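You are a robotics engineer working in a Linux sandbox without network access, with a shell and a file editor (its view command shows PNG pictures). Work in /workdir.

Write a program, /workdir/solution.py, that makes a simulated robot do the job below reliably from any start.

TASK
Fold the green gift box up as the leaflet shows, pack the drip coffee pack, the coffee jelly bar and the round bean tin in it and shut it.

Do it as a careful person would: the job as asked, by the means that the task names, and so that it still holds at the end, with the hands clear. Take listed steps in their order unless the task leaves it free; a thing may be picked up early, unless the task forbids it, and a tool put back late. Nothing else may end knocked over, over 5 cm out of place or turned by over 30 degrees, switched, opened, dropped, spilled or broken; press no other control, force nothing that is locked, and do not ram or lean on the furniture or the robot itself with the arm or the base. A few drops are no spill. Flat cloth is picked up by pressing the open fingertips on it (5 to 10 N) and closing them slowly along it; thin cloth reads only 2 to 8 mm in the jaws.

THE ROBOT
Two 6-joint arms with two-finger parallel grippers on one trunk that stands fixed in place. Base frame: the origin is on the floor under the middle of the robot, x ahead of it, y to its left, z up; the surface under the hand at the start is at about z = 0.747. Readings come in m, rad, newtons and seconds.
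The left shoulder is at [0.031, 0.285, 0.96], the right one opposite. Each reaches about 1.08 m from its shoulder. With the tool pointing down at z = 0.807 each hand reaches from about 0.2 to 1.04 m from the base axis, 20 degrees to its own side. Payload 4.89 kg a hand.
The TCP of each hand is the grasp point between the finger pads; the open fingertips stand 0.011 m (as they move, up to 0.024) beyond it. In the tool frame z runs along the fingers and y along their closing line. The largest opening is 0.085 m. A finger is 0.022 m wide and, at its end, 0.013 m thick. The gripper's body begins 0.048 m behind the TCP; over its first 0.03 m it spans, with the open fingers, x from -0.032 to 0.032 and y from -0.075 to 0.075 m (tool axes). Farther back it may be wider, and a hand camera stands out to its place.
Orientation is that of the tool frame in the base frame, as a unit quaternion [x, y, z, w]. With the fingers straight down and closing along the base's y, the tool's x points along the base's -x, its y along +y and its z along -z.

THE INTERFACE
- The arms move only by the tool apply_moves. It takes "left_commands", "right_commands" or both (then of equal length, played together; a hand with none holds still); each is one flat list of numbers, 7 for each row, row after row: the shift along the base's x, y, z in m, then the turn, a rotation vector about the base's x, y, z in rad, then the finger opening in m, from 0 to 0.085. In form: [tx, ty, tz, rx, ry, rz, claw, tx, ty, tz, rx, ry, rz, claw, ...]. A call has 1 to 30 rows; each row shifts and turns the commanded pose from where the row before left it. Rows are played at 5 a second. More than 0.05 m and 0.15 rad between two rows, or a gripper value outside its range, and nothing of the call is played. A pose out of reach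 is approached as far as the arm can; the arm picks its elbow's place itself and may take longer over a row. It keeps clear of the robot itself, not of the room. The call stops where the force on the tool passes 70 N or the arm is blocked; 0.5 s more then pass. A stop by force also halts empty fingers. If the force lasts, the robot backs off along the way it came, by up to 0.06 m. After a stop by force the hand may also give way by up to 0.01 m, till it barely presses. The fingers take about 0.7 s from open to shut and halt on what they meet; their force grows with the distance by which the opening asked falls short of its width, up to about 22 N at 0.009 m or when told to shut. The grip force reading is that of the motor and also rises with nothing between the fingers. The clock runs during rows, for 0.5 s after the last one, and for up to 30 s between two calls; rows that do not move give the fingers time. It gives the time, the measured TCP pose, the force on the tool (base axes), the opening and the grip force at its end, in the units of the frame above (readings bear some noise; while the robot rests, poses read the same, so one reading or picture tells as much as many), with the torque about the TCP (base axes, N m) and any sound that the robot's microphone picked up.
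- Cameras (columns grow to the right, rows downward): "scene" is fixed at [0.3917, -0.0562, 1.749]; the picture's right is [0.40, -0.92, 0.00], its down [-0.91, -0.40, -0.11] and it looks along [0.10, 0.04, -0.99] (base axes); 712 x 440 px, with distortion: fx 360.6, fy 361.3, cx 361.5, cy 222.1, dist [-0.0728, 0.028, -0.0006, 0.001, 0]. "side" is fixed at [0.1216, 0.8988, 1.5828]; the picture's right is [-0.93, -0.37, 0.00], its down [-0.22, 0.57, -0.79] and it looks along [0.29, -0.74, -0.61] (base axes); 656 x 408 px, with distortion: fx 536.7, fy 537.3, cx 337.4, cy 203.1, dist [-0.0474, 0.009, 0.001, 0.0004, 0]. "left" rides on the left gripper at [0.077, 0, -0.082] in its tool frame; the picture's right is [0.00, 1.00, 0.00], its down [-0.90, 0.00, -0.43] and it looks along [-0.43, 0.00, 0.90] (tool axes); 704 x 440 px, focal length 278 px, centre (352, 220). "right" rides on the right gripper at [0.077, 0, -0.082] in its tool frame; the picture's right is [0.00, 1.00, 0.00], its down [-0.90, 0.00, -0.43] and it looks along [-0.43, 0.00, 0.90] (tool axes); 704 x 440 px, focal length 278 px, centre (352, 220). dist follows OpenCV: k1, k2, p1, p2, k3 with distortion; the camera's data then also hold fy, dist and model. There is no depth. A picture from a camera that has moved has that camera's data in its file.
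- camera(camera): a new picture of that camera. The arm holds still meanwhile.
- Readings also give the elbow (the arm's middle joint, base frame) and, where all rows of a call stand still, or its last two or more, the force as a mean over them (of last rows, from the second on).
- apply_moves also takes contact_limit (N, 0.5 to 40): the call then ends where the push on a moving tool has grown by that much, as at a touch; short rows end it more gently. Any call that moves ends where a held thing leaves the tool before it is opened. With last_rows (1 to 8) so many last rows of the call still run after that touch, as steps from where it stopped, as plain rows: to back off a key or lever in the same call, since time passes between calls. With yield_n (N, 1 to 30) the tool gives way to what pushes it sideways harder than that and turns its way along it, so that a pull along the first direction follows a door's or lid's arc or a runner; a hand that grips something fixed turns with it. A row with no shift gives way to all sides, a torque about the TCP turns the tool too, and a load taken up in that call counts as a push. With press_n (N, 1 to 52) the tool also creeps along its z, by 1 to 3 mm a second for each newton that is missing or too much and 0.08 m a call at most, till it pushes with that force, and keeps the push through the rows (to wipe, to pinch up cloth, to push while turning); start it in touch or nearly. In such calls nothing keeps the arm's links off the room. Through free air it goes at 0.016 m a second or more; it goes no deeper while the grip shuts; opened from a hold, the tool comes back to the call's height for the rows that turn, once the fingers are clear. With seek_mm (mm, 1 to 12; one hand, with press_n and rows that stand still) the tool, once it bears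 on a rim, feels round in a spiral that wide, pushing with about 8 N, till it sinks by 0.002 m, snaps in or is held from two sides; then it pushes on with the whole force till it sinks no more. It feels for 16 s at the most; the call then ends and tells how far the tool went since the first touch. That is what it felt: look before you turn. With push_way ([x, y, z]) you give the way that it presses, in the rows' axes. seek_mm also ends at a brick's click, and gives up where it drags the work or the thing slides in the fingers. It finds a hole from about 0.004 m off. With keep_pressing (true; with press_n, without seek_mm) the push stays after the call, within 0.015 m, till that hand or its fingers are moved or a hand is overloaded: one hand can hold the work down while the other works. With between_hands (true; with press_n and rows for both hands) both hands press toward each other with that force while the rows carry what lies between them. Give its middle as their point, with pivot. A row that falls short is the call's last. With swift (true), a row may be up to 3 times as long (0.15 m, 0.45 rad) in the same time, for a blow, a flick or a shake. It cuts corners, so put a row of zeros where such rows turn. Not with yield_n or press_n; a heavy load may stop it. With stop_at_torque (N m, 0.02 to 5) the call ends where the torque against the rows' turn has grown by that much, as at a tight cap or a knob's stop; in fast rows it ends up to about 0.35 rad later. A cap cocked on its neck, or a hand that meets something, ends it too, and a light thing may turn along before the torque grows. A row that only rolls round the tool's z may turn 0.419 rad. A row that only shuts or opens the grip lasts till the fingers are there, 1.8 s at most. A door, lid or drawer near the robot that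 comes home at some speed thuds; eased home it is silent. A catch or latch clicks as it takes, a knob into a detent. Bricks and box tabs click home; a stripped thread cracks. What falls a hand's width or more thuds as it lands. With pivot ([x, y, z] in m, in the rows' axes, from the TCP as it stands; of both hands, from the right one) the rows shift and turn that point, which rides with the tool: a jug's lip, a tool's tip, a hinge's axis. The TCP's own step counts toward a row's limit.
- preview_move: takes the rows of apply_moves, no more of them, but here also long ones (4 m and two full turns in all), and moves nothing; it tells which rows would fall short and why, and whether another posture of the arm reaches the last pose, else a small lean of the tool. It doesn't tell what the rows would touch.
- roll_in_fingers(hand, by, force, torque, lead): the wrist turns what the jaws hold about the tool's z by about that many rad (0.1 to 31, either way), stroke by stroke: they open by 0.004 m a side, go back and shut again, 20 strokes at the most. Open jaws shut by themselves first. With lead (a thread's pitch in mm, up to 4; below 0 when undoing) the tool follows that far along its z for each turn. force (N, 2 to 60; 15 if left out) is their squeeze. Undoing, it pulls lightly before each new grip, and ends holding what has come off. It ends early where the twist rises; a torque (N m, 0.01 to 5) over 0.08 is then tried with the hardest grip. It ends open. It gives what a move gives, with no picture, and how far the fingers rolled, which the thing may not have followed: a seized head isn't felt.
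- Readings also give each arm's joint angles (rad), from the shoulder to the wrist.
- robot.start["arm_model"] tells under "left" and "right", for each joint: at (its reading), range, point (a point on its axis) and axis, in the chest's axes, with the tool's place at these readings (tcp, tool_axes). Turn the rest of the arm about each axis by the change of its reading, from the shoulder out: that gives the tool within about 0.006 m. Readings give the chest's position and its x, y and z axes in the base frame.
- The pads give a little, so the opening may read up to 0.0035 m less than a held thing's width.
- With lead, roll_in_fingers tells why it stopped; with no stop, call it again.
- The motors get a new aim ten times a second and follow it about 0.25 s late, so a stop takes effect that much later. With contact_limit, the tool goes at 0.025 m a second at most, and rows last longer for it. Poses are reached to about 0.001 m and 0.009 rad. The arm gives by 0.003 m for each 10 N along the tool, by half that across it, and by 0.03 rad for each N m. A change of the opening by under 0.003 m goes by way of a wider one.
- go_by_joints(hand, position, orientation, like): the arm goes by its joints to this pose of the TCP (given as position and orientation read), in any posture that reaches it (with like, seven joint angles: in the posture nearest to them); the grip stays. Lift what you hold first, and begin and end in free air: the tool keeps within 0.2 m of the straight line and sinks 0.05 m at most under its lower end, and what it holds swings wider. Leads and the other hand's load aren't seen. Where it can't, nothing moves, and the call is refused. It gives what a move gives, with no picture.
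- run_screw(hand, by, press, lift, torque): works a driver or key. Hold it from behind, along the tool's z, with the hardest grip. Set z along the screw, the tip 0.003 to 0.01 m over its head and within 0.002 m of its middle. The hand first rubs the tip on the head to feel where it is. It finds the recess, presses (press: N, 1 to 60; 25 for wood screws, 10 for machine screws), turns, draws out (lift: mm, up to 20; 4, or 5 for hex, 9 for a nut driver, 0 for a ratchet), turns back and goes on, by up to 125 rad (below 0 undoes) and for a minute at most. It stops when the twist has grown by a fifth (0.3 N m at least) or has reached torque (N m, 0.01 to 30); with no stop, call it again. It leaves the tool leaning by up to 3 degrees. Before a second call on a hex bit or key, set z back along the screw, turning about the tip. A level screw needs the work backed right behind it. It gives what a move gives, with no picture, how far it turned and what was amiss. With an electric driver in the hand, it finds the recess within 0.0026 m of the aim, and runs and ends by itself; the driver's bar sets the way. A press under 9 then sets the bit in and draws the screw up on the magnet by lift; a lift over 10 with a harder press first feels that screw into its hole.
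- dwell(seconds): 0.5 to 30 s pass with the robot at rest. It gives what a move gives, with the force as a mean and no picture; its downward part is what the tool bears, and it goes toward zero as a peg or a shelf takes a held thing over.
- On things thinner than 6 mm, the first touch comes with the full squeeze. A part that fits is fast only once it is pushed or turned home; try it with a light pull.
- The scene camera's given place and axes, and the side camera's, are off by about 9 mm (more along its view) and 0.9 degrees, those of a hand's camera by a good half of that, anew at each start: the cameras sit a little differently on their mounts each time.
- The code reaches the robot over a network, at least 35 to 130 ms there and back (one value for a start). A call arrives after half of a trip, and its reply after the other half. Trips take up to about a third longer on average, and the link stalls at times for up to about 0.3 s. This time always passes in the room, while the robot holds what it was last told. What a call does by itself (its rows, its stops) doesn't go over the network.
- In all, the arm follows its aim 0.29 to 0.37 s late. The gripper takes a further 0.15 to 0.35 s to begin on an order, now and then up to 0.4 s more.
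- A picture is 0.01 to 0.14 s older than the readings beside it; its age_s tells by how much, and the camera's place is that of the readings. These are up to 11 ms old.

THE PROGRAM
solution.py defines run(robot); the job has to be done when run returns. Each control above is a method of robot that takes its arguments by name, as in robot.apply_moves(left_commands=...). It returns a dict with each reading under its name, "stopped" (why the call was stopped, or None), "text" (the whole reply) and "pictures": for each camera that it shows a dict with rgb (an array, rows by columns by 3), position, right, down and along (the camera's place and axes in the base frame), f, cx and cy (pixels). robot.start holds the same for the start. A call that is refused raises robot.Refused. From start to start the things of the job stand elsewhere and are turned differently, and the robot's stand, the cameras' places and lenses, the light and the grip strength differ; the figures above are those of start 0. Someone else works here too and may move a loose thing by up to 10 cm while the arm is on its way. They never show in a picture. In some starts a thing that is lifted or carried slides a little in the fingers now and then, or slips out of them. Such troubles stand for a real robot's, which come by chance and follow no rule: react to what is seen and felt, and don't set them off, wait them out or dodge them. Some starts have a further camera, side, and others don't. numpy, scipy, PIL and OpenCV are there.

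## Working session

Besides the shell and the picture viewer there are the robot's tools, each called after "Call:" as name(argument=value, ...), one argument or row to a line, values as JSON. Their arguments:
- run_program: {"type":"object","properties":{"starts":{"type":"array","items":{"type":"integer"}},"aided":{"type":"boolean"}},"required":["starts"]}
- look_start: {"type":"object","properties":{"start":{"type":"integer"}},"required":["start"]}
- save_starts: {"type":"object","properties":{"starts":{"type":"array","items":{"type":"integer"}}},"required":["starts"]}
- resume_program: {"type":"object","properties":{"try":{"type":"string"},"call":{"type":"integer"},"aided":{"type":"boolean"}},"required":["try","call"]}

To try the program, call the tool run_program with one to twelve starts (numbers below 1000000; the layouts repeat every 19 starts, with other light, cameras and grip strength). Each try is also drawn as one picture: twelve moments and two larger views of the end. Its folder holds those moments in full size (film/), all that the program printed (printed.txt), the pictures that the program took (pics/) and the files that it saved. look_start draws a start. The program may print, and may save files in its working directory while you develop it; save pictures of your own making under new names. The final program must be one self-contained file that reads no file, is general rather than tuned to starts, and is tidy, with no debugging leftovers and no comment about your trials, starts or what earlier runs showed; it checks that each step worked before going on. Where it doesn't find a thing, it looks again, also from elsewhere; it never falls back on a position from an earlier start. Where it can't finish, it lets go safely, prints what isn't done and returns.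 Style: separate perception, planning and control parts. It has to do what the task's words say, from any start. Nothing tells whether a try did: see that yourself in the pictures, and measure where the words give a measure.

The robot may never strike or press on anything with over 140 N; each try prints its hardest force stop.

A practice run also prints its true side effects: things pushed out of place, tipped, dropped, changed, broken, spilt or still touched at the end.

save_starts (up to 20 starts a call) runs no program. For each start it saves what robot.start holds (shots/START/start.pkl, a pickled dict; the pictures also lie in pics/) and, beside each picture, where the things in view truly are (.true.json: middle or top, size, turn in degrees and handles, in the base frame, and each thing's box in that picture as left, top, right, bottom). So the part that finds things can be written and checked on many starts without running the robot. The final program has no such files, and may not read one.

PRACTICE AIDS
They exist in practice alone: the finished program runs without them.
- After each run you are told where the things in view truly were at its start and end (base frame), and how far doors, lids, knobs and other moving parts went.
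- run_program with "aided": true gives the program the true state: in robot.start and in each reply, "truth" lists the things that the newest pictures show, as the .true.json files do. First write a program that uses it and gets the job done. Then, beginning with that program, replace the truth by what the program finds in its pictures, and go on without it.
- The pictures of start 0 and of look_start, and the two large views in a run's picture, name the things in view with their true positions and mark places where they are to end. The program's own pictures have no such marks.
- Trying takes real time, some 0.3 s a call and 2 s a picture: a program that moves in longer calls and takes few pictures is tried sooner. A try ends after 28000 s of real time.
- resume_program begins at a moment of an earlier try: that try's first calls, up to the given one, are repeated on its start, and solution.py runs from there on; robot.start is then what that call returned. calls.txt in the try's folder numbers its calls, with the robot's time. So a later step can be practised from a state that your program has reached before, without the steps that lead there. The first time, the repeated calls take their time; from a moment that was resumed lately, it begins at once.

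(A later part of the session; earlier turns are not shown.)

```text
truly, at the end (base frame, m): green gift box middle [0.647, 0.066, 0.748], turned -89.0 degrees; drip coffee pack middle [0.649, 0.117, 0.76], turned 1.0 degrees; green gift box inside top [0.651, 0.066, 0.749], turned -89.0 degrees; coffee jelly bar middle [0.649, 0.006, 0.759], turned -179.0 degrees; round bean tin middle [0.648, 0.055, 0.76], turned -106.0 degrees; green gift box left wall top middle [0.646, 0.155, 0.812], turned to 88.6 degrees (shut 90.0, open 0.0); green gift box right wall top middle [0.649, -0.023, 0.812], turned to 88.3 degrees (shut 90.0, open 0.0); green gift box left lid wing middle [0.646, 0.149, 0.788], turned to 89.0 degrees (shut 90.0, open 0.0); green gift box right lid wing middle [0.648, -0.017, 0.788], turned to 89.0 degrees (shut 90.0, open 0.0); green gift box left outer wall middle [0.646, 0.157, 0.78], turned to 89.6 degrees (shut 90.0, open 0.0); green gift box right outer wall middle [0.649, -0.025, 0.78], turned to 89.6 degrees (shut 90.0, open 0.0); green gift box left inner wall middle [0.646, 0.152, 0.781], turned to 90.7 degrees (shut 90.0, open 0.0); green gift box left front ear middle [0.614, 0.154, 0.779], turned to 89.5 degrees (shut 90.0, open 0.0); green gift box right inner wall middle [0.649, -0.02, 0.781], turned to 91.0 degrees (shut 90.0, open 0.0); green gift box left back ear middle [0.677, 0.155, 0.778], turned to 89.5 degrees (shut 90.0, open 0.0); green gift box right front ear middle [0.617, -0.023, 0.779], turned to 89.5 degrees (shut 90.0, open 0.0)
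truly, parts that move: green gift box left lid wing turns from 90 (shut) to 0 (open) degrees: 0 at the start, 0 to 94.9 on the way, 89 at the end; green gift box left back ear turns from 90 (shut) to 0 (open) degrees: 0 at the start, 0 to 138.7 on the way, 89.5 at the end; green gift box front wall turns from 90 (shut) to 0 (open) degrees: 0 at the start, -25.9 to 136.5 on the way, 88.8 at the end; green gift box left front ear turns from 90 (shut) to 0 (open) degrees: -0 at the start, -0 to 135.9 on the way, 89.5 at the end; green gift box left inner wall turns from 90 (shut) to 0 (open) degrees: -0 at the start, -0.1 to 96.2 on the way, 90.7 at the end; green gift box left wall top turns from 90 (shut) to 0 (open) degrees: -0 at the start, -0.2 to 103.7 on the way, 88.6 at the end; green gift box left outer wall turns from 90 (shut) to 0 (open) degrees: -0 at the start, -0.5 to 90.8 on the way, 89.6 at the end; green gift box right front ear turns from 90 (shut) to 0 (open) degrees: -0 at the start, -0 to 138.1 on the way, 89.5 at the end
Trouble: the fingers met something beside the drip coffee pack.
The box is folded, packed and shut.

start 319: the program ran to its end; ended at 754 s after 492 calls; force stops 0; side effects: none; picture: runs/084_start319/film.png
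truly, at the start (base frame, m): green gift box middle [0.583, 0.046, 0.748], turned -78.0 degrees; drip coffee pack middle [0.548, 0.461, 0.758], turned -125.0 degrees; green gift box inside top [0.587, 0.047, 0.749], turned -78.0 degrees; coffee jelly bar middle [0.465, 0.262, 0.757], turned -102.0 degrees; round bean tin middle [0.531, -0.242, 0.758], turned 24.0 degrees; green gift box right front ear middle [0.521, -0.082, 0.748], turned to -0.0 degrees (shut 90.0, open 0.0); green gift box right inner wall middle [0.622, -0.141, 0.748], turned to 0.0 degrees (shut 90.0, open 0.0); green gift box right wall top middle [0.615, -0.108, 0.748], turned to 0.0 degrees (shut 90.0, open 0.0); green gift box right outer wall middle [0.608, -0.074, 0.748], turned to -0.0 degrees (shut 90.0, open 0.0); green gift box left inner wall middle [0.544, 0.233, 0.748], turned to 0.0 degrees (shut 90.0, open 0.0); green gift box left wall top middle [0.551, 0.2, 0.748], turned to 0.0 degrees (shut 90.0, open 0.0); green gift box right back ear middle [0.691, -0.047, 0.748], turned to 0.0 degrees (shut 90.0, open 0.0); green gift box front wall middle [0.497, 0.028, 0.748], turned to 0.0 degrees (shut 90.0, open 0.0); green gift box left outer wall middle [0.558, 0.167, 0.748], turned to -0.0 degrees (shut 90.0, open 0.0); green gift box left back ear middle [0.645, 0.175, 0.748], turned to 0.0 degrees (shut 90.0, open 0.0); green gift box left front ear middle [0.475, 0.14, 0.748], turned to -0.0 degrees (shut 90.0, open 0.0)
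truly, at the end (base frame, m): green gift box middle [0.602, 0.061, 0.748], turned -92.0 degrees; drip coffee pack middle [0.607, 0.112, 0.76], turned 178.0 degrees; green gift box inside top [0.606, 0.061, 0.749], turned -92.0 degrees; coffee jelly bar middle [0.597, -0.001, 0.759], turned 174.0 degrees; round bean tin middle [0.601, 0.051, 0.76], turned 24.0 degrees; green gift box right wall top middle [0.598, -0.028, 0.812], turned to 88.4 degrees (shut 90.0, open 0.0); green gift box left wall top middle [0.605, 0.15, 0.812], turned to 88.6 degrees (shut 90.0, open 0.0); green gift box right lid wing middle [0.599, -0.022, 0.788], turned to 89.0 degrees (shut 90.0, open 0.0); green gift box left lid wing middle [0.605, 0.144, 0.788], turned to 89.0 degrees (shut 90.0, open 0.0); green gift box right outer wall middle [0.598, -0.03, 0.78], turned to 89.6 degrees (shut 90.0, open 0.0); green gift box left outer wall middle [0.605, 0.152, 0.78], turned to 89.6 degrees (shut 90.0, open 0.0); green gift box right inner wall middle [0.599, -0.025, 0.781], turned to 91.0 degrees (shut 90.0, open 0.0); green gift box right back ear middle [0.63, -0.029, 0.779], turned to 89.5 degrees (shut 90.0, open 0.0); green gift box left inner wall middle [0.605, 0.147, 0.781], turned to 90.8 degrees (shut 90.0, open 0.0); green gift box left front ear middle [0.574, 0.151, 0.779], turned to 89.5 degrees (shut 90.0, open 0.0); green gift box right front ear middle [0.567, -0.026, 0.779], turned to 89.5 degrees (shut 90.0, open 0.0)
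truly, parts that move: green gift box right front ear turns from 90 (shut) to 0 (open) degrees: -0 at the start, -0 to 125.7 on the way, 89.5 at the end; green gift box right inner wall turns from 90 (shut) to 0 (open) degrees: 0 at the start, 0 to 95.5 on the way, 91 at the end; green gift box right wall top turns from 90 (shut) to 0 (open) degrees: 0 at the start, 0 to 103.5 on the way, 88.4 at the end; green gift box right outer wall turns from 90 (shut) to 0 (open) degrees: -0 at the start, -0 to 90.4 on the way, 89.6 at the end; green gift box left inner wall turns from 90 (shut) to 0 (open) degrees: 0 at the start, 0 to 97 on the way, 90.8 at the end; green gift box left wall top turns from 90 (shut) to 0 (open) degrees: 0 at the start, 0 to 103.5 on the way, 88.6 at the end; green gift box right back ear turns from 90 (shut) to 0 (open) degrees: 0 at the start, 0 to 133.5 on the way, 89.5 at the end; green gift box front wall turns from 90 (shut) to 0 (open) degrees: 0 at the start, -27 to 135.9 on the way, 89.3 at the end
The box is folded, packed and shut.

start 320: the program ran to its end; ended at 765 s after 507 calls; force stops 0; side effects: none; picture: runs/084_start320/film.png
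truly, at the start (base frame, m): green gift box middle [0.596, 0.024, 0.748], turned -112.0 degrees; drip coffee pack middle [0.554, 0.316, 0.758], turned -90.0 degrees; green gift box inside top [0.6, 0.022, 0.749], turned -112.0 degrees; coffee jelly bar middle [0.682, 0.266, 0.758], turned -71.0 degrees; round bean tin middle [0.526, -0.252, 0.758], turned -167.0 degrees; green gift box right back ear middle [0.634, -0.113, 0.748], turned to 0.0 degrees (shut 90.0, open 0.0); green gift box right lid wing middle [0.72, -0.141, 0.748], turned to 0.0 degrees (shut 90.0, open 0.0); green gift box right wall top middle [0.538, -0.122, 0.748], turned to 0.0 degrees (shut 90.0, open 0.0); green gift box right outer wall middle [0.55, -0.09, 0.748], turned to -0.0 degrees (shut 90.0, open 0.0); green gift box right inner wall middle [0.525, -0.153, 0.748], turned to 0.0 degrees (shut 90.0, open 0.0); green gift box lid middle [0.759, -0.041, 0.748], turned to -0.0 degrees (shut 90.0, open 0.0); green gift box back wall middle [0.678, -0.009, 0.748], turned to -0.0 degrees (shut 90.0, open 0.0); green gift box tuck flap middle [0.836, -0.073, 0.748], turned to -0.0 degrees (shut 90.0, open 0.0); green gift box right front ear middle [0.474, -0.049, 0.748], turned to -0.0 degrees (shut 90.0, open 0.0); green gift box left inner wall middle [0.668, 0.201, 0.748], turned to -0.0 degrees (shut 90.0, open 0.0); green gift box left lid wing middle [0.799, 0.057, 0.748], turned to 0.0 degrees (shut 90.0, open 0.0)
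truly, at the end (base frame, m): green gift box middle [0.591, 0.068, 0.748], turned -90.0 degrees; drip coffee pack middle [0.595, 0.12, 0.76], turned 1.0 degrees; green gift box inside top [0.595, 0.068, 0.749], turned -90.0 degrees; coffee jelly bar middle [0.593, 0.01, 0.759], turned 0.0 degrees; round bean tin middle [0.595, 0.058, 0.76], turned -171.0 degrees; green gift box right wall top middle [0.591, -0.021, 0.812], turned to 87.4 degrees (shut 90.0, open 0.0); green gift box left wall top middle [0.59, 0.156, 0.812], turned to 88.4 degrees (shut 90.0, open 0.0); green gift box right lid wing middle [0.59, -0.015, 0.789], turned to 89.0 degrees (shut 90.0, open 0.0); green gift box left lid wing middle [0.589, 0.151, 0.789], turned to 89.0 degrees (shut 90.0, open 0.0); green gift box right outer wall middle [0.591, -0.023, 0.78], turned to 89.6 degrees (shut 90.0, open 0.0); green gift box left outer wall middle [0.59, 0.159, 0.78], turned to 89.6 degrees (shut 90.0, open 0.0); green gift box right inner wall middle [0.591, -0.018, 0.781], turned to 92.0 degrees (shut 90.0, open 0.0); green gift box left inner wall middle [0.59, 0.154, 0.781], turned to 91.0 degrees (shut 90.0, open 0.0); green gift box right front ear middle [0.559, -0.021, 0.779], turned to 89.5 degrees (shut 90.0, open 0.0); green gift box right back ear middle [0.622, -0.021, 0.778], turned to 89.5 degrees (shut 90.0, open 0.0); green gift box left front ear middle [0.558, 0.156, 0.779], turned to 89.5 degrees (shut 90.0, open 0.0)
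truly, parts that move: green gift box right back ear turns from 90 (shut) to 0 (open) degrees: 0 at the start, 0 to 139.2 on the way, 89.5 at the end; green gift box right lid wing turns from 90 (shut) to 0 (open) degrees: 0 at the start, -9.2 to 93.2 on the way, 89 at the end; green gift box right wall top turns from 90 (shut) to 0 (open) degrees: 0 at the start, -0.5 to 103.9 on the way, 87.4 at the end; green gift box right outer wall turns from 90 (shut) to 0 (open) degrees: -0 at the start, -0.5 to 90.4 on the way, 89.6 at the end; green gift box right inner wall turns from 90 (shut) to 0 (open) degrees: 0 at the start, -0.1 to 92.7 on the way, 92 at the end; green gift box lid turns from 90 (shut) to 0 (open) degrees: -0 at the start, -8.3 to 88.5 on the way, 88.5 at the end; green gift box back wall turns from 90 (shut) to 0 (open) degrees: -0 at the start, -0.1 to 90.9 on the way, 90.9 at the end; green gift box tuck flap turns from 90 (shut) to 0 (open) degrees: -0 at the start, -0 to 137.8 on the way, 91.1 at the end
The box is folded, packed and shut.

start 321: the program ran to its end; ended at 774 s after 518 calls; force stops 0; side effects: none; picture: runs/084_start321/film.png
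truly, at the start (base frame, m): green gift box middle [0.613, 0.08, 0.748], turned -75.0 degrees; drip coffee pack middle [0.589, 0.318, 0.76], turned -12.0 degrees; green gift box inside top [0.617, 0.081, 0.749], turned -75.0 degrees; coffee jelly bar middle [0.783, 0.147, 0.759], turned -175.0 degrees; round bean tin middle [0.597, -0.225, 0.758], turned 21.0 degrees; green gift box right inner wall middle [0.663, -0.105, 0.748], turned to -0.0 degrees (shut 90.0, open 0.0); green gift box right front ear middle [0.559, -0.052, 0.748], turned to -0.0 degrees (shut 90.0, open 0.0); green gift box right wall top middle [0.654, -0.072, 0.748], turned to -0.0 degrees (shut 90.0, open 0.0); green gift box right outer wall middle [0.645, -0.039, 0.748], turned to -0.0 degrees (shut 90.0, open 0.0); green gift box left lid wing middle [0.755, 0.228, 0.748], turned to 0.0 degrees (shut 90.0, open 0.0); green gift box left back ear middle [0.667, 0.212, 0.748], turned to 0.0 degrees (shut 90.0, open 0.0); green gift box left inner wall middle [0.563, 0.264, 0.748], turned to -0.0 degrees (shut 90.0, open 0.0); green gift box left wall top middle [0.572, 0.232, 0.748], turned to -0.0 degrees (shut 90.0, open 0.0); green gift box left outer wall middle [0.581, 0.199, 0.748], turned to 0.0 degrees (shut 90.0, open 0.0); green gift box right back ear middle [0.726, -0.007, 0.748], turned to 0.0 degrees (shut 90.0, open 0.0); green gift box front wall middle [0.528, 0.057, 0.748], turned to -0.0 degrees (shut 90.0, open 0.0)
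truly, at the end (base frame, m): green gift box middle [0.59, 0.065, 0.748], turned -89.0 degrees; drip coffee pack middle [0.593, 0.118, 0.76], turned 0.0 degrees; green gift box inside top [0.594, 0.065, 0.749], turned -89.0 degrees; coffee jelly bar middle [0.592, 0.007, 0.759], turned -179.0 degrees; round bean tin middle [0.587, 0.057, 0.76], turned 19.0 degrees; green gift box right wall top middle [0.59, -0.024, 0.812], turned to 88.3 degrees (shut 90.0, open 0.0); green gift box left wall top middle [0.589, 0.154, 0.812], turned to 88.4 degrees (shut 90.0, open 0.0); green gift box right lid wing middle [0.589, -0.018, 0.789], turned to 89.0 degrees (shut 90.0, open 0.0); green gift box left lid wing middle [0.588, 0.148, 0.789], turned to 89.0 degrees (shut 90.0, open 0.0); green gift box right outer wall middle [0.591, -0.026, 0.78], turned to 89.6 degrees (shut 90.0, open 0.0); green gift box left outer wall middle [0.589, 0.156, 0.78], turned to 89.6 degrees (shut 90.0, open 0.0); green gift box right inner wall middle [0.59, -0.021, 0.781], turned to 91.1 degrees (shut 90.0, open 0.0); green gift box left inner wall middle [0.589, 0.151, 0.781], turned to 90.9 degrees (shut 90.0, open 0.0); green gift box right front ear middle [0.559, -0.024, 0.779], turned to 89.5 degrees (shut 90.0, open 0.0); green gift box right back ear middle [0.621, -0.023, 0.778], turned to 89.5 degrees (shut 90.0, open 0.0); green gift box left front ear middle [0.557, 0.153, 0.779], turned to 89.5 degrees (shut 90.0, open 0.0)
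truly, parts that move: green gift box right inner wall turns from 90 (shut) to 0 (open) degrees: -0 at the start, -0 to 105.1 on the way, 91.1 at the end; green gift box right front ear turns from 90 (shut) to 0 (open) degrees: -0 at the start, -0 to 135.2 on the way, 89.5 at the end; green gift box right wall top turns from 90 (shut) to 0 (open) degrees: -0 at the start, -0.1 to 101.3 on the way, 88.3 at the end; green gift box right outer wall turns from 90 (shut) to 0 (open) degrees: -0 at the start, -0.5 to 91 on the way, 89.6 at the end; green gift box left lid wing turns from 90 (shut) to 0 (open) degrees: 0 at the start, 0 to 94.6 on the way, 89 at the end; green gift box left back ear turns from 90 (shut) to 0 (open) degrees: 0 at the start, 0 to 139.5 on the way, 89.5 at the end; green gift box left inner wall turns from 90 (shut) to 0 (open) degrees: -0 at the start, -0 to 97.9 on the way, 90.9 at the end; green gift box left wall top turns from 90 (shut) to 0 (open) degrees: -0 at the start, -0.5 to 103.7 on the way, 88.4 at the end
Trouble: the coffee jelly bar is not in the fingers.
The box is folded, packed and shut.

start 322: the program ran to its end; ended at 735 s after 497 calls; force stops 0; side effects: none; picture: runs/084_start322/film.png
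truly, at the start (base frame, m): green gift box middle [0.549, 0.041, 0.748], turned -150.0 degrees; drip coffee pack middle [0.638, 0.278, 0.758], turned 162.0 degrees; green gift box inside top [0.551, 0.038, 0.749], turned -150.0 degrees; coffee jelly bar middle [0.491, 0.367, 0.757], turned 136.0 degrees; round bean tin middle [0.599, -0.309, 0.758], turned 116.0 degrees; green gift box lid middle [0.637, -0.109, 0.748], turned to -0.0 degrees (shut 90.0, open 0.0); green gift box right lid wing middle [0.546, -0.164, 0.748], turned to 0.0 degrees (shut 90.0, open 0.0); green gift box tuck flap middle [0.68, -0.181, 0.748], turned to -0.0 degrees (shut 90.0, open 0.0); green gift box back wall middle [0.593, -0.034, 0.748], turned to -0.0 degrees (shut 90.0, open 0.0); green gift box right back ear middle [0.495, -0.09, 0.748], turned to 0.0 degrees (shut 90.0, open 0.0); green gift box left lid wing middle [0.73, -0.056, 0.748], turned to 0.0 degrees (shut 90.0, open 0.0); green gift box left front ear middle [0.602, 0.173, 0.748], turned to -0.0 degrees (shut 90.0, open 0.0); green gift box left back ear middle [0.69, 0.024, 0.748], turned to 0.0 degrees (shut 90.0, open 0.0); green gift box right outer wall middle [0.443, -0.021, 0.748], turned to -0.0 degrees (shut 90.0, open 0.0); green gift box right wall top middle [0.413, -0.038, 0.748], turned to -0.0 degrees (shut 90.0, open 0.0); green gift box right inner wall middle [0.384, -0.056, 0.748], turned to -0.0 degrees (shut 90.0, open 0.0)
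truly, at the end (base frame, m): green gift box middle [0.597, 0.061, 0.748], turned -93.0 degrees; drip coffee pack middle [0.6, 0.112, 0.76], turned 177.0 degrees; green gift box inside top [0.601, 0.061, 0.749], turned -93.0 degrees; coffee jelly bar middle [0.596, 0.004, 0.759], turned 176.0 degrees; round bean tin middle [0.596, 0.052, 0.76], turned 114.0 degrees; green gift box right wall top middle [0.592, -0.028, 0.812], turned to 88.6 degrees (shut 90.0, open 0.0); green gift box left wall top middle [0.601, 0.15, 0.812], turned to 87.5 degrees (shut 90.0, open 0.0); green gift box right lid wing middle [0.594, -0.022, 0.788], turned to 89.0 degrees (shut 90.0, open 0.0); green gift box left lid wing middle [0.602, 0.144, 0.788], turned to 89.0 degrees (shut 90.0, open 0.0); green gift box right outer wall middle [0.592, -0.03, 0.78], turned to 89.6 degrees (shut 90.0, open 0.0); green gift box left outer wall middle [0.601, 0.152, 0.78], turned to 89.6 degrees (shut 90.0, open 0.0); green gift box right inner wall middle [0.592, -0.025, 0.781], turned to 90.8 degrees (shut 90.0, open 0.0); green gift box right back ear middle [0.624, -0.029, 0.779], turned to 89.5 degrees (shut 90.0, open 0.0); green gift box left inner wall middle [0.601, 0.147, 0.781], turned to 91.9 degrees (shut 90.0, open 0.0); green gift box left front ear middle [0.57, 0.151, 0.778], turned to 89.5 degrees (shut 90.0, open 0.0); green gift box right front ear middle [0.561, -0.026, 0.778], turned to 89.5 degrees (shut 90.0, open 0.0)
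truly, parts that move: green gift box lid turns from 90 (shut) to 0 (open) degrees: -0 at the start, -7.7 to 91.5 on the way, 91.5 at the end; green gift box right lid wing turns from 90 (shut) to 0 (open) degrees: 0 at the start, -9 to 91.9 on the way, 89 at the end; green gift box tuck flap turns from 90 (shut) to 0 (open) degrees: -0 at the start, -0 to 135.6 on the way, 88 at the end; green gift box back wall turns from 90 (shut) to 0 (open) degrees: -0 at the start, -0 to 133.4 on the way, 88.7 at the end; green gift box right back ear turns from 90 (shut) to 0 (open) degrees: 0 at the start, 0 to 138.8 on the way, 89.5 at the end; green gift box left lid wing turns from 90 (shut) to 0 (open) degrees: 0 at the start, 0 to 96 on the way, 89 at the end; green gift box left front ear turns from 90 (shut) to 0 (open) degrees: -0 at the start, -0 to 136.3 on the way, 89.5 at the end; green gift box left back ear turns from 90 (shut) to 0 (open) degrees: 0 at the start, 0 to 142.3 on the way, 89.5 at the end
The box is folded, packed and shut.

start 323: the program ran to its end; ended at 812 s after 534 calls; force stops 0; side effects: none; picture: runs/084_start323/film.png
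truly, at the start (base frame, m): green gift box middle [0.391, -0.059, 0.748], turned -87.0 degrees; drip coffee pack middle [0.584, 0.166, 0.758], turned -165.0 degrees; green gift box inside top [0.395, -0.058, 0.749], turned -87.0 degrees; coffee jelly bar middle [0.552, 0.256, 0.757], turned 16.0 degrees; round bean tin middle [0.524, -0.28, 0.758], turned -25.0 degrees; leaflet middle [0.759, -0.46, 0.88], turned -90.0 degrees; green gift box left lid wing middle [0.561, 0.058, 0.748], turned to 0.0 degrees (shut 90.0, open 0.0); green gift box left back ear middle [0.471, 0.059, 0.748], turned to 0.0 degrees (shut 90.0, open 0.0); green gift box left inner wall middle [0.38, 0.132, 0.748], turned to 0.0 degrees (shut 90.0, open 0.0); green gift box right lid wing middle [0.573, -0.155, 0.748], turned to 0.0 degrees (shut 90.0, open 0.0); green gift box left wall top middle [0.382, 0.098, 0.748], turned to 0.0 degrees (shut 90.0, open 0.0); green gift box right back ear middle [0.484, -0.167, 0.748], turned to 0.0 degrees (shut 90.0, open 0.0); green gift box left outer wall middle [0.384, 0.064, 0.748], turned to -0.0 degrees (shut 90.0, open 0.0); green gift box right inner wall middle [0.402, -0.249, 0.748], turned to 0.0 degrees (shut 90.0, open 0.0); green gift box lid middle [0.566, -0.049, 0.748], turned to -0.0 degrees (shut 90.0, open 0.0); green gift box right wall top middle [0.4, -0.216, 0.748], turned to 0.0 degrees (shut 90.0, open 0.0)
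truly, at the end (base frame, m): green gift box middle [0.598, 0.031, 0.748], turned -93.0 degrees; drip coffee pack middle [0.603, 0.083, 0.76], turned 176.0 degrees; green gift box inside top [0.602, 0.031, 0.749], turned -93.0 degrees; coffee jelly bar middle [0.596, -0.028, 0.759], turned -2.0 degrees; round bean tin middle [0.595, 0.02, 0.76], turned -30.0 degrees; green gift box left wall top middle [0.603, 0.12, 0.812], turned to 88.6 degrees (shut 90.0, open 0.0); green gift box right wall top middle [0.593, -0.058, 0.812], turned to 88.9 degrees (shut 90.0, open 0.0); green gift box left lid wing middle [0.603, 0.114, 0.787], turned to 89.0 degrees (shut 90.0, open 0.0); green gift box right lid wing middle [0.593, -0.052, 0.787], turned to 89.0 degrees (shut 90.0, open 0.0); green gift box left outer wall middle [0.603, 0.122, 0.78], turned to 89.6 degrees (shut 90.0, open 0.0); green gift box right outer wall middle [0.593, -0.06, 0.78], turned to 89.6 degrees (shut 90.0, open 0.0); green gift box left inner wall middle [0.603, 0.117, 0.781], turned to 90.7 degrees (shut 90.0, open 0.0); green gift box left front ear middle [0.572, 0.121, 0.779], turned to 89.5 degrees (shut 90.0, open 0.0); green gift box right inner wall middle [0.593, -0.055, 0.781], turned to 90.4 degrees (shut 90.0, open 0.0); green gift box right back ear middle [0.624, -0.059, 0.778], turned to 89.5 degrees (shut 90.0, open 0.0); green gift box left back ear middle [0.634, 0.118, 0.778], turned to 89.5 degrees (shut 90.0, open 0.0)
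truly, parts that move: green gift box left lid wing turns from 90 (shut) to 0 (open) degrees: 0 at the start, 0 to 94.4 on the way, 89 at the end; green gift box left back ear turns from 90 (shut) to 0 (open) degrees: 0 at the start, 0 to 138.8 on the way, 89.5 at the end; green gift box left inner wall turns from 90 (shut) to 0 (open) degrees: 0 at the start, 0 to 96.1 on the way, 90.7 at the end; green gift box right lid wing turns from 90 (shut) to 0 (open) degrees: 0 at the start, -8.8 to 93.8 on the way, 89 at the end; green gift box left wall top turns from 90 (shut) to 0 (open) degrees: 0 at the start, -0.1 to 103.1 on the way, 88.6 at the end; green gift box right back ear turns from 90 (shut) to 0 (open) degrees: 0 at the start, 0 to 138.6 on the way, 89.5 at the end; green gift box left outer wall turns from 90 (shut) to 0 (open) degrees: -0 at the start, -0 to 94.1 on the way, 89.6 at the end; green gift box right inner wall turns from 90 (shut) to 0 (open) degrees: 0 at the start, 0 to 96.5 on the way, 90.4 at the end
The box is folded, packed and shut.

start 324: the program ran to its end; ended at 758 s after 487 calls; force stops 0; side effects: none; picture: runs/084_start324/film.png
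truly, at the start (base frame, m): green gift box middle [0.687, -0.023, 0.748], turned -108.0 degrees; drip coffee pack middle [0.653, 0.31, 0.758], turned 94.0 degrees; green gift box inside top [0.691, -0.024, 0.749], turned -108.0 degrees; coffee jelly bar middle [0.779, 0.296, 0.757], turned -14.0 degrees; round bean tin middle [0.582, -0.368, 0.758], turned -103.0 degrees; green gift box right inner wall middle [0.628, -0.205, 0.748], turned to 0.0 degrees (shut 90.0, open 0.0); green gift box left front ear middle [0.64, 0.111, 0.748], turned to -0.0 degrees (shut 90.0, open 0.0); green gift box right wall top middle [0.639, -0.173, 0.748], turned to 0.0 degrees (shut 90.0, open 0.0); green gift box right front ear middle [0.57, -0.104, 0.748], turned to -0.0 degrees (shut 90.0, open 0.0); green gift box left inner wall middle [0.746, 0.159, 0.748], turned to 0.0 degrees (shut 90.0, open 0.0); green gift box right outer wall middle [0.649, -0.14, 0.748], turned to -0.0 degrees (shut 90.0, open 0.0); green gift box left wall top middle [0.736, 0.126, 0.748], turned to 0.0 degrees (shut 90.0, open 0.0); green gift box left outer wall middle [0.725, 0.094, 0.748], turned to -0.0 degrees (shut 90.0, open 0.0); green gift box front wall middle [0.604, 0.004, 0.748], turned to 0.0 degrees (shut 90.0, open 0.0); green gift box right back ear middle [0.735, -0.158, 0.748], turned to 0.0 degrees (shut 90.0, open 0.0); green gift box left back ear middle [0.804, 0.058, 0.748], turned to 0.0 degrees (shut 90.0, open 0.0)
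truly, at the end (base frame, m): green gift box middle [0.596, 0.072, 0.748], turned -90.0 degrees; drip coffee pack middle [0.599, 0.125, 0.76], turned 179.0 degrees; green gift box inside top [0.6, 0.072, 0.749], turned -90.0 degrees; coffee jelly bar middle [0.6, 0.013, 0.759], turned 2.0 degrees; round bean tin middle [0.596, 0.063, 0.76], turned -71.0 degrees; green gift box left wall top middle [0.596, 0.16, 0.812], turned to 88.3 degrees (shut 90.0, open 0.0); green gift box right wall top middle [0.597, -0.017, 0.812], turned to 88.3 degrees (shut 90.0, open 0.0); green gift box left lid wing middle [0.597, 0.154, 0.787], turned to 89.0 degrees (shut 90.0, open 0.0); green gift box left outer wall middle [0.596, 0.163, 0.78], turned to 89.6 degrees (shut 90.0, open 0.0); green gift box right lid wing middle [0.598, -0.011, 0.787], turned to 89.1 degrees (shut 90.0, open 0.0); green gift box right outer wall middle [0.597, -0.019, 0.78], turned to 89.6 degrees (shut 90.0, open 0.0); green gift box left inner wall middle [0.596, 0.157, 0.781], turned to 91.1 degrees (shut 90.0, open 0.0); green gift box left back ear middle [0.627, 0.16, 0.779], turned to 89.5 degrees (shut 90.0, open 0.0); green gift box right inner wall middle [0.597, -0.014, 0.781], turned to 91.0 degrees (shut 90.0, open 0.0); green gift box left front ear middle [0.564, 0.16, 0.779], turned to 89.5 degrees (shut 90.0, open 0.0); green gift box right back ear middle [0.629, -0.017, 0.779], turned to 89.5 degrees (shut 90.0, open 0.0)
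truly, parts that move: green gift box right inner wall turns from 90 (shut) to 0 (open) degrees: 0 at the start, 0 to 91.9 on the way, 91 at the end; green gift box left front ear turns from 90 (shut) to 0 (open) degrees: -0 at the start, -0 to 135.2 on the way, 89.5 at the end; green gift box right wall top turns from 90 (shut) to 0 (open) degrees: 0 at the start, -0.1 to 103.5 on the way, 88.3 at the end; green gift box right front ear turns from 90 (shut) to 0 (open) degrees: -0 at the start, -0 to 134.7 on the way, 89.5 at the end; green gift box left inner wall turns from 90 (shut) to 0 (open) degrees: 0 at the start, 0 to 94.5 on the way, 91.1 at the end; green gift box right outer wall turns from 90 (shut) to 0 (open) degrees: -0 at the start, -0 to 90.9 on the way, 89.6 at the end; green gift box left wall top turns from 90 (shut) to 0 (open) degrees: 0 at the start, 0 to 103.4 on the way, 88.3 at the end; green gift box left outer wall turns from 90 (shut) to 0 (open) degrees: -0 at the start, -0 to 90.7 on the way, 89.6 at the end
Trouble: stopped in row 9 (right hand): the held thing left the tool.
The box is folded, packed and shut.

start 325: the program ran to its end; ended at 736 s after 472 calls; force stops 0; side effects: none; picture: runs/084_start325/film.png
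truly, at the start (base frame, m): green gift box middle [0.577, 0.059, 0.748], turned -86.0 degrees; drip coffee pack middle [0.732, 0.291, 0.758], turned 34.0 degrees; green gift box inside top [0.581, 0.059, 0.749], turned -86.0 degrees; coffee jelly bar middle [0.576, 0.313, 0.758], turned 148.0 degrees; round bean tin middle [0.675, -0.263, 0.758], turned 147.0 degrees; green gift box right inner wall middle [0.591, -0.132, 0.748], turned to -0.0 degrees (shut 90.0, open 0.0); green gift box left inner wall middle [0.562, 0.249, 0.748], turned to -0.0 degrees (shut 90.0, open 0.0); green gift box right wall top middle [0.589, -0.098, 0.748], turned to -0.0 degrees (shut 90.0, open 0.0); green gift box left wall top middle [0.565, 0.215, 0.748], turned to -0.0 degrees (shut 90.0, open 0.0); green gift box left outer wall middle [0.567, 0.181, 0.748], turned to -0.0 degrees (shut 90.0, open 0.0); green gift box right outer wall middle [0.586, -0.064, 0.748], turned to -0.0 degrees (shut 90.0, open 0.0); green gift box right back ear middle [0.671, -0.048, 0.748], turned to 0.0 degrees (shut 90.0, open 0.0); green gift box left front ear middle [0.482, 0.165, 0.748], turned to -0.0 degrees (shut 90.0, open 0.0); green gift box left back ear middle [0.654, 0.178, 0.748], turned to 0.0 degrees (shut 90.0, open 0.0); green gift box right front ear middle [0.499, -0.061, 0.748], turned to -0.0 degrees (shut 90.0, open 0.0); green gift box right lid wing middle [0.76, -0.034, 0.748], turned to 0.0 degrees (shut 90.0, open 0.0)
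truly, at the end (base frame, m): green gift box middle [0.607, 0.064, 0.748], turned -94.0 degrees; drip coffee pack middle [0.616, 0.114, 0.76], turned -5.0 degrees; coffee jelly bar middle [0.605, 0.005, 0.759], turned 176.0 degrees; round bean tin middle [0.607, 0.053, 0.76], turned 145.0 degrees; green gift box right wall top middle [0.602, -0.025, 0.812], turned to 88.0 degrees (shut 90.0, open 0.0); green gift box left wall top middle [0.613, 0.153, 0.812], turned to 88.5 degrees (shut 90.0, open 0.0); green gift box right lid wing middle [0.601, -0.019, 0.789], turned to 89.0 degrees (shut 90.0, open 0.0); green gift box left lid wing middle [0.611, 0.147, 0.789], turned to 89.0 degrees (shut 90.0, open 0.0); green gift box right outer wall middle [0.602, -0.027, 0.78], turned to 89.6 degrees (shut 90.0, open 0.0); green gift box left outer wall middle [0.613, 0.155, 0.78], turned to 89.6 degrees (shut 90.0, open 0.0); green gift box right inner wall middle [0.602, -0.022, 0.781], turned to 91.4 degrees (shut 90.0, open 0.0); green gift box left inner wall middle [0.613, 0.15, 0.781], turned to 90.9 degrees (shut 90.0, open 0.0); green gift box right back ear middle [0.632, -0.026, 0.778], turned to 89.5 degrees (shut 90.0, open 0.0); green gift box left front ear middle [0.581, 0.154, 0.779], turned to 89.5 degrees (shut 90.0, open 0.0); green gift box right front ear middle [0.57, -0.022, 0.779], turned to 89.5 degrees (shut 90.0, open 0.0); green gift box left back ear middle [0.644, 0.15, 0.778], turned to 89.5 degrees (shut 90.0, open 0.0)
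truly, parts that move: green gift box right inner wall turns from 90 (shut) to 0 (open) degrees: -0 at the start, -0 to 92 on the way, 91.4 at the end; green gift box left inner wall turns from 90 (shut) to 0 (open) degrees: -0 at the start, -0 to 95.2 on the way, 90.9 at the end; green gift box right wall top turns from 90 (shut) to 0 (open) degrees: -0 at the start, -0.5 to 103.7 on the way, 88 at the end; green gift box left wall top turns from 90 (shut) to 0 (open) degrees: -0 at the start, -0 to 103.5 on the way, 88.5 at the end; green gift box left outer wall turns from 90 (shut) to 0 (open) degrees: -0 at the start, -0 to 91 on the way, 89.6 at the end; green gift box right outer wall turns from 90 (shut) to 0 (open) degrees: -0 at the start, -0 to 90.4 on the way, 89.6 at the end; green gift box right back ear turns from 90 (shut) to 0 (open) degrees: 0 at the start, 0 to 136.3 on the way, 89.5 at the end; green gift box left front ear turns from 90 (shut) to 0 (open) degrees: -0 at the start, -0 to 136.2 on the way, 89.5 at the end
The box is folded, packed and shut.

start 326: the program ran to its end; ended at 749 s after 493 calls; force stops 0; side effects: none; picture: runs/084_start326/film.png
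truly, at the start (base frame, m): green gift box middle [0.642, 0.098, 0.748], turned -72.0 degrees; drip coffee pack middle [0.875, 0.339, 0.758], turned 31.0 degrees; green gift box inside top [0.646, 0.099, 0.749], turned -72.0 degrees; coffee jelly bar middle [0.854, 0.203, 0.759], turned 39.0 degrees; round bean tin middle [0.691, -0.2, 0.758], turned 104.0 degrees; green gift box left inner wall middle [0.584, 0.28, 0.748], turned to -0.0 degrees (shut 90.0, open 0.0); green gift box left wall top middle [0.594, 0.247, 0.748], turned to -0.0 degrees (shut 90.0, open 0.0); green gift box left outer wall middle [0.604, 0.215, 0.748], turned to 0.0 degrees (shut 90.0, open 0.0); green gift box left back ear middle [0.69, 0.232, 0.748], turned to 0.0 degrees (shut 90.0, open 0.0); green gift box right front ear middle [0.595, -0.037, 0.748], turned to -0.0 degrees (shut 90.0, open 0.0); green gift box left front ear middle [0.525, 0.179, 0.748], turned to 0.0 degrees (shut 90.0, open 0.0); green gift box left lid wing middle [0.777, 0.253, 0.748], turned to 0.0 degrees (shut 90.0, open 0.0); green gift box right inner wall middle [0.701, -0.084, 0.748], turned to -0.0 degrees (shut 90.0, open 0.0); green gift box right wall top middle [0.69, -0.052, 0.748], turned to -0.0 degrees (shut 90.0, open 0.0); green gift box right outer wall middle [0.68, -0.019, 0.748], turned to -0.0 degrees (shut 90.0, open 0.0); green gift box back wall middle [0.726, 0.125, 0.748], turned to -0.0 degrees (shut 90.0, open 0.0)
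truly, at the end (base frame, m): green gift box middle [0.587, 0.073, 0.748], turned -94.0 degrees; drip coffee pack middle [0.594, 0.125, 0.76], turned -5.0 degrees; green gift box inside top [0.591, 0.073, 0.749], turned -94.0 degrees; coffee jelly bar middle [0.582, 0.019, 0.759], turned -7.0 degrees; round bean tin middle [0.586, 0.064, 0.76], turned 98.0 degrees; green gift box right wall top middle [0.581, -0.016, 0.812], turned to 88.7 degrees (shut 90.0, open 0.0); green gift box left wall top middle [0.593, 0.161, 0.812], turned to 88.6 degrees (shut 90.0, open 0.0); green gift box right lid wing middle [0.582, -0.01, 0.787], turned to 89.1 degrees (shut 90.0, open 0.0); green gift box left lid wing middle [0.593, 0.156, 0.787], turned to 89.1 degrees (shut 90.0, open 0.0); green gift box right outer wall middle [0.581, -0.018, 0.78], turned to 89.6 degrees (shut 90.0, open 0.0); green gift box left outer wall middle [0.593, 0.164, 0.78], turned to 89.6 degrees (shut 90.0, open 0.0); green gift box right inner wall middle [0.581, -0.013, 0.781], turned to 90.7 degrees (shut 90.0, open 0.0); green gift box right back ear middle [0.612, -0.018, 0.778], turned to 89.5 degrees (shut 90.0, open 0.0); green gift box left front ear middle [0.561, 0.163, 0.779], turned to 89.5 degrees (shut 90.0, open 0.0); green gift box left inner wall middle [0.592, 0.159, 0.781], turned to 90.8 degrees (shut 90.0, open 0.0); green gift box right front ear middle [0.549, -0.013, 0.779], turned to 89.5 degrees (shut 90.0, open 0.0)
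truly, parts that move: green gift box left inner wall turns from 90 (shut) to 0 (open) degrees: -0 at the start, -0 to 96.1 on the way, 90.8 at the end; green gift box left wall top turns from 90 (shut) to 0 (open) degrees: -0 at the start, -0.4 to 103.2 on the way, 88.6 at the end; green gift box left outer wall turns from 90 (shut) to 0 (open) degrees: 0 at the start, -0.6 to 90.6 on the way, 89.6 at the end; green gift box left back ear turns from 90 (shut) to 0 (open) degrees: 0 at the start, 0 to 137.3 on the way, 89.5 at the end; green gift box right front ear turns from 90 (shut) to 0 (open) degrees: -0 at the start, -0 to 141.3 on the way, 89.5 at the end; green gift box left front ear turns from 90 (shut) to 0 (open) degrees: 0 at the start, 0 to 135.3 on the way, 89.5 at the end; green gift box left lid wing turns from 90 (shut) to 0 (open) degrees: 0 at the start, 0 to 96.4 on the way, 89.1 at the end; green gift box right inner wall turns from 90 (shut) to 0 (open) degrees: -0 at the start, -0 to 94.4 on the way, 90.7 at the end
The box is folded, packed and shut.

start 327: the program ran to its end; ended at 851 s after 544 calls; force stops 0; side effects: none; picture: runs/084_start327/film.png
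truly, at the start (base frame, m): green gift box middle [0.591, 0.075, 0.748], turned -53.0 degrees; drip coffee pack middle [0.657, 0.33, 0.759], turned -118.0 degrees; green gift box inside top [0.594, 0.078, 0.749], turned -53.0 degrees; coffee jelly bar middle [0.762, 0.303, 0.759], turned -56.0 degrees; round bean tin middle [0.691, -0.338, 0.758], turned 154.0 degrees; green gift box right inner wall middle [0.705, -0.078, 0.748], turned to -0.0 degrees (shut 90.0, open 0.0); leaflet middle [0.909, -0.41, 0.88], turned -90.0 degrees; green gift box right wall top middle [0.685, -0.051, 0.748], turned to -0.0 degrees (shut 90.0, open 0.0); green gift box right front ear middle [0.589, -0.067, 0.748], turned to -0.0 degrees (shut 90.0, open 0.0); green gift box right outer wall middle [0.664, -0.023, 0.748], turned to -0.0 degrees (shut 90.0, open 0.0); green gift box left inner wall middle [0.476, 0.228, 0.748], turned to -0.0 degrees (shut 90.0, open 0.0); green gift box left wall top middle [0.496, 0.201, 0.748], turned to -0.0 degrees (shut 90.0, open 0.0); green gift box left back ear middle [0.592, 0.218, 0.748], turned to 0.0 degrees (shut 90.0, open 0.0); green gift box left lid wing middle [0.668, 0.266, 0.748], turned to -0.0 degrees (shut 90.0, open 0.0); green gift box right back ear middle [0.727, 0.036, 0.748], turned to -0.0 degrees (shut 90.0, open 0.0); green gift box left outer wall middle [0.517, 0.174, 0.748], turned to 0.0 degrees (shut 90.0, open 0.0)
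truly, at the end (base frame, m): green gift box middle [0.603, 0.069, 0.748], turned -93.0 degrees; drip coffee pack middle [0.609, 0.12, 0.76], turned 177.0 degrees; green gift box inside top [0.607, 0.068, 0.749], turned -93.0 degrees; coffee jelly bar middle [0.6, 0.011, 0.759], turned -3.0 degrees; green gift box right wall top middle [0.599, -0.02, 0.812], turned to 88.5 degrees (shut 90.0, open 0.0); green gift box left wall top middle [0.608, 0.157, 0.812], turned to 88.2 degrees (shut 90.0, open 0.0); green gift box right lid wing middle [0.598, -0.014, 0.788], turned to 89.0 degrees (shut 90.0, open 0.0); green gift box right outer wall middle [0.598, -0.022, 0.78], turned to 89.6 degrees (shut 90.0, open 0.0); green gift box left lid wing middle [0.607, 0.151, 0.788], turned to 89.0 degrees (shut 90.0, open 0.0); green gift box right inner wall middle [0.599, -0.017, 0.781], turned to 90.9 degrees (shut 90.0, open 0.0); green gift box left outer wall middle [0.608, 0.16, 0.78], turned to 89.6 degrees (shut 90.0, open 0.0); green gift box right back ear middle [0.629, -0.022, 0.778], turned to 89.5 degrees (shut 90.0, open 0.0); green gift box left inner wall middle [0.608, 0.154, 0.781], turned to 91.1 degrees (shut 90.0, open 0.0); green gift box left front ear middle [0.577, 0.159, 0.778], turned to 89.5 degrees (shut 90.0, open 0.0); green gift box right front ear middle [0.567, -0.018, 0.778], turned to 89.5 degrees (shut 90.0, open 0.0); green gift box left back ear middle [0.639, 0.155, 0.778], turned to 89.5 degrees (shut 90.0, open 0.0)
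truly, parts that move: green gift box right inner wall turns from 90 (shut) to 0 (open) degrees: -0 at the start, -0 to 91.7 on the way, 90.9 at the end; green gift box right wall top turns from 90 (shut) to 0 (open) degrees: -0 at the start, -0.1 to 103.6 on the way, 88.5 at the end; green gift box right front ear turns from 90 (shut) to 0 (open) degrees: -0 at the start, -0 to 140.3 on the way, 89.5 at the end; green gift box right outer wall turns from 90 (shut) to 0 (open) degrees: -0 at the start, -0 to 97.1 on the way, 89.6 at the end; green gift box left inner wall turns from 90 (shut) to 0 (open) degrees: -0 at the start, -0 to 94.6 on the way, 91.1 at the end; green gift box left wall top turns from 90 (shut) to 0 (open) degrees: -0 at the start, -0 to 103.2 on the way, 88.2 at the end; green gift box left back ear turns from 90 (shut) to 0 (open) degrees: 0 at the start, 0 to 137.9 on the way, 89.5 at the end; green gift box left lid wing turns from 90 (shut) to 0 (open) degrees: -0 at the start, -0 to 95.6 on the way, 89 at the end
The box is folded, packed and shut.
```

```bash
cd /workdir; cat dev/chk.py; python3 dev/chk.py 084; head -5 runs/084_start318/calls.txt
```

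```text
# chk.py RUN : last look into the box and last look at the shut box, for every try
import sys,glob,json,os
import numpy as np
from PIL import Image,ImageDraw
sys.path.insert(0,'/workdir/dev'); from mont import mont
ims=[]
for d in sorted(glob.glob(f'/workdir/runs/{sys.argv[1]}*/'),key=lambda d:int(d.split('start')[1][:-1])):
    best=None
    for f in sorted(glob.glob(d+'pics/*_left.json')+glob.glob(d+'pics/*_right.json')):
        j=json.load(open(f)); p=j['position']
        if abs(p[2]-(0.747+0.165+0.024+0.082-0.0))<0.004 and abs(p[1]-0.06)<0.1 and abs(j['along'][1])<0.06 and abs(j['along'][0]-0.43)<0.03: best=f
    a=Image.open(best.replace('.json','.png')).convert('RGB').crop((200,150,504,370)).rotate(0)
    b=Image.open(sorted(glob.glob(d+'pics/*_right.png'))[-1]).convert('RGB').crop((380,100,704,335)).resize((304,220))
    ImageDraw.Draw(a).text((3,3),d.split('start')[1][:-1]+' '+os.path.basename(best)[:3],fill='yellow'); ims+=[a,b]
mont(ims,'/workdir/dev/m.png',4,1.0)
1 3.3 s apply_moves
2 3.3 s camera
3 3.4 s camera
4 7.4 s apply_moves
5 7.4 s camera
```

View /workdir/dev/m.png

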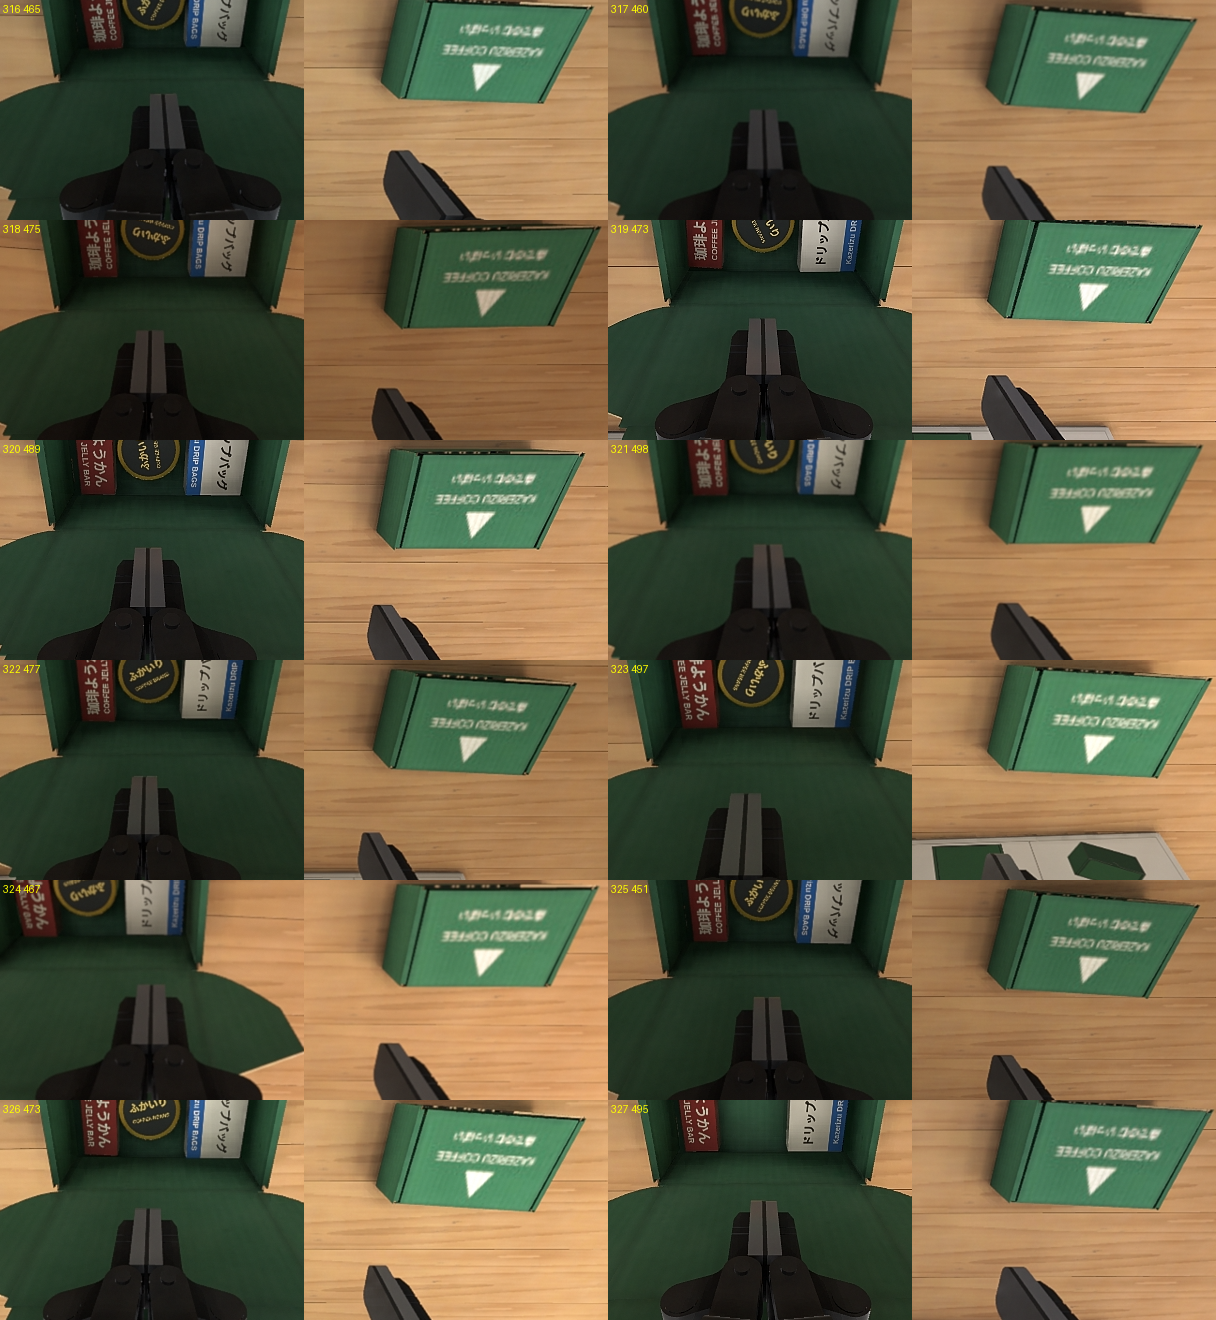

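```bash
cd /workdir; ls runs/084_start327/pics | grep png | tail -42 | tr '\n' ' '; sed -n 410,505p runs/084_start327/calls.txt | awk '{printf "%s:%s:%s ",$1,$2,substr($4,1,3)}'; cat runs/084_start327/printed.txt
```

```text
466_left.png 472_scene.png 473_left.png 474_right.png 481_scene.png 482_left.png 483_right.png 489_scene.png 490_left.png 491_right.png 494_scene.png 495_left.png 496_right.png 498_scene.png 499_left.png 500_right.png 502_right.png 504_right.png 507_right.png 509_right.png 511_right.png 517_scene.png 518_left.png 519_right.png 526_scene.png 527_left.png 528_right.png 531_scene.png 532_left.png 533_right.png 544_scene.png 545_left.png 546_right.png 553_scene.png 554_left.png 555_right.png 563_scene.png 564_left.png 565_right.png 572_scene.png 573_left.png 574_right.png 410:639.9:cam 411:640.0:cam 412:643.5:app 413:644.8:app 414:648.0:app 415:649.4:app 416:650.7:app 417:650.9:cam 418:651.0:cam 419:651.2:cam 420:653.9:app 421:656.1:app 422:656.2:cam 423:656.4:cam 424:656.5:cam 425:659.4:app 426:659.5:cam 427:659.7:cam 428:659.9:cam 429:662.1:app 430:662.3:cam 431:663.9:app 432:664.0:cam 433:666.0:app 434:667.8:app 435:669.7:app 436:670.9:app 437:673.6:app 438:673.8:cam 439:674.0:cam 440:674.1:cam 441:677.5:app 442:681.3:app 443:683.3:app 444:684.5:app 445:685.6:app 446:687.0:app 447:687.1:cam 448:687.3:cam 449:687.4:cam 450:690.7:app 451:692.1:app 452:695.1:app 453:696.4:app 454:697.8:app 455:697.9:cam 456:698.1:cam 457:698.3:cam 458:701.8:app 459:704.0:app 460:704.1:cam 461:704.3:cam 462:704.5:cam 463:707.7:app 464:707.8:cam 465:708.0:cam 466:708.2:cam 467:710.4:app 468:710.5:cam 469:712.0:app 470:712.1:cam 471:713.7:app 472:714.6:app 473:714.8:cam 474:716.1:app 475:716.2:cam 476:717.8:app 477:717.9:cam 478:719.2:app 479:721.0:app 480:723.1:app 481:724.3:app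 482:726.5:app 483:726.6:cam 484:726.8:cam 485:727.0:cam 486:730.3:app 487:733.5:app 488:735.3:app 489:736.5:app 490:737.6:app 491:739.4:app 492:739.6:cam 493:739.8:cam 494:739.9:cam 495:743.1:app 496:746.9:app 497:747.0:cam 498:747.2:cam 499:747.4:cam 500:749.8:app 501:751.4:app 502:755.6:app 503:757.8:app 504:761.0:app 505:769.7:dwe The box is folded, packed and shut.
```

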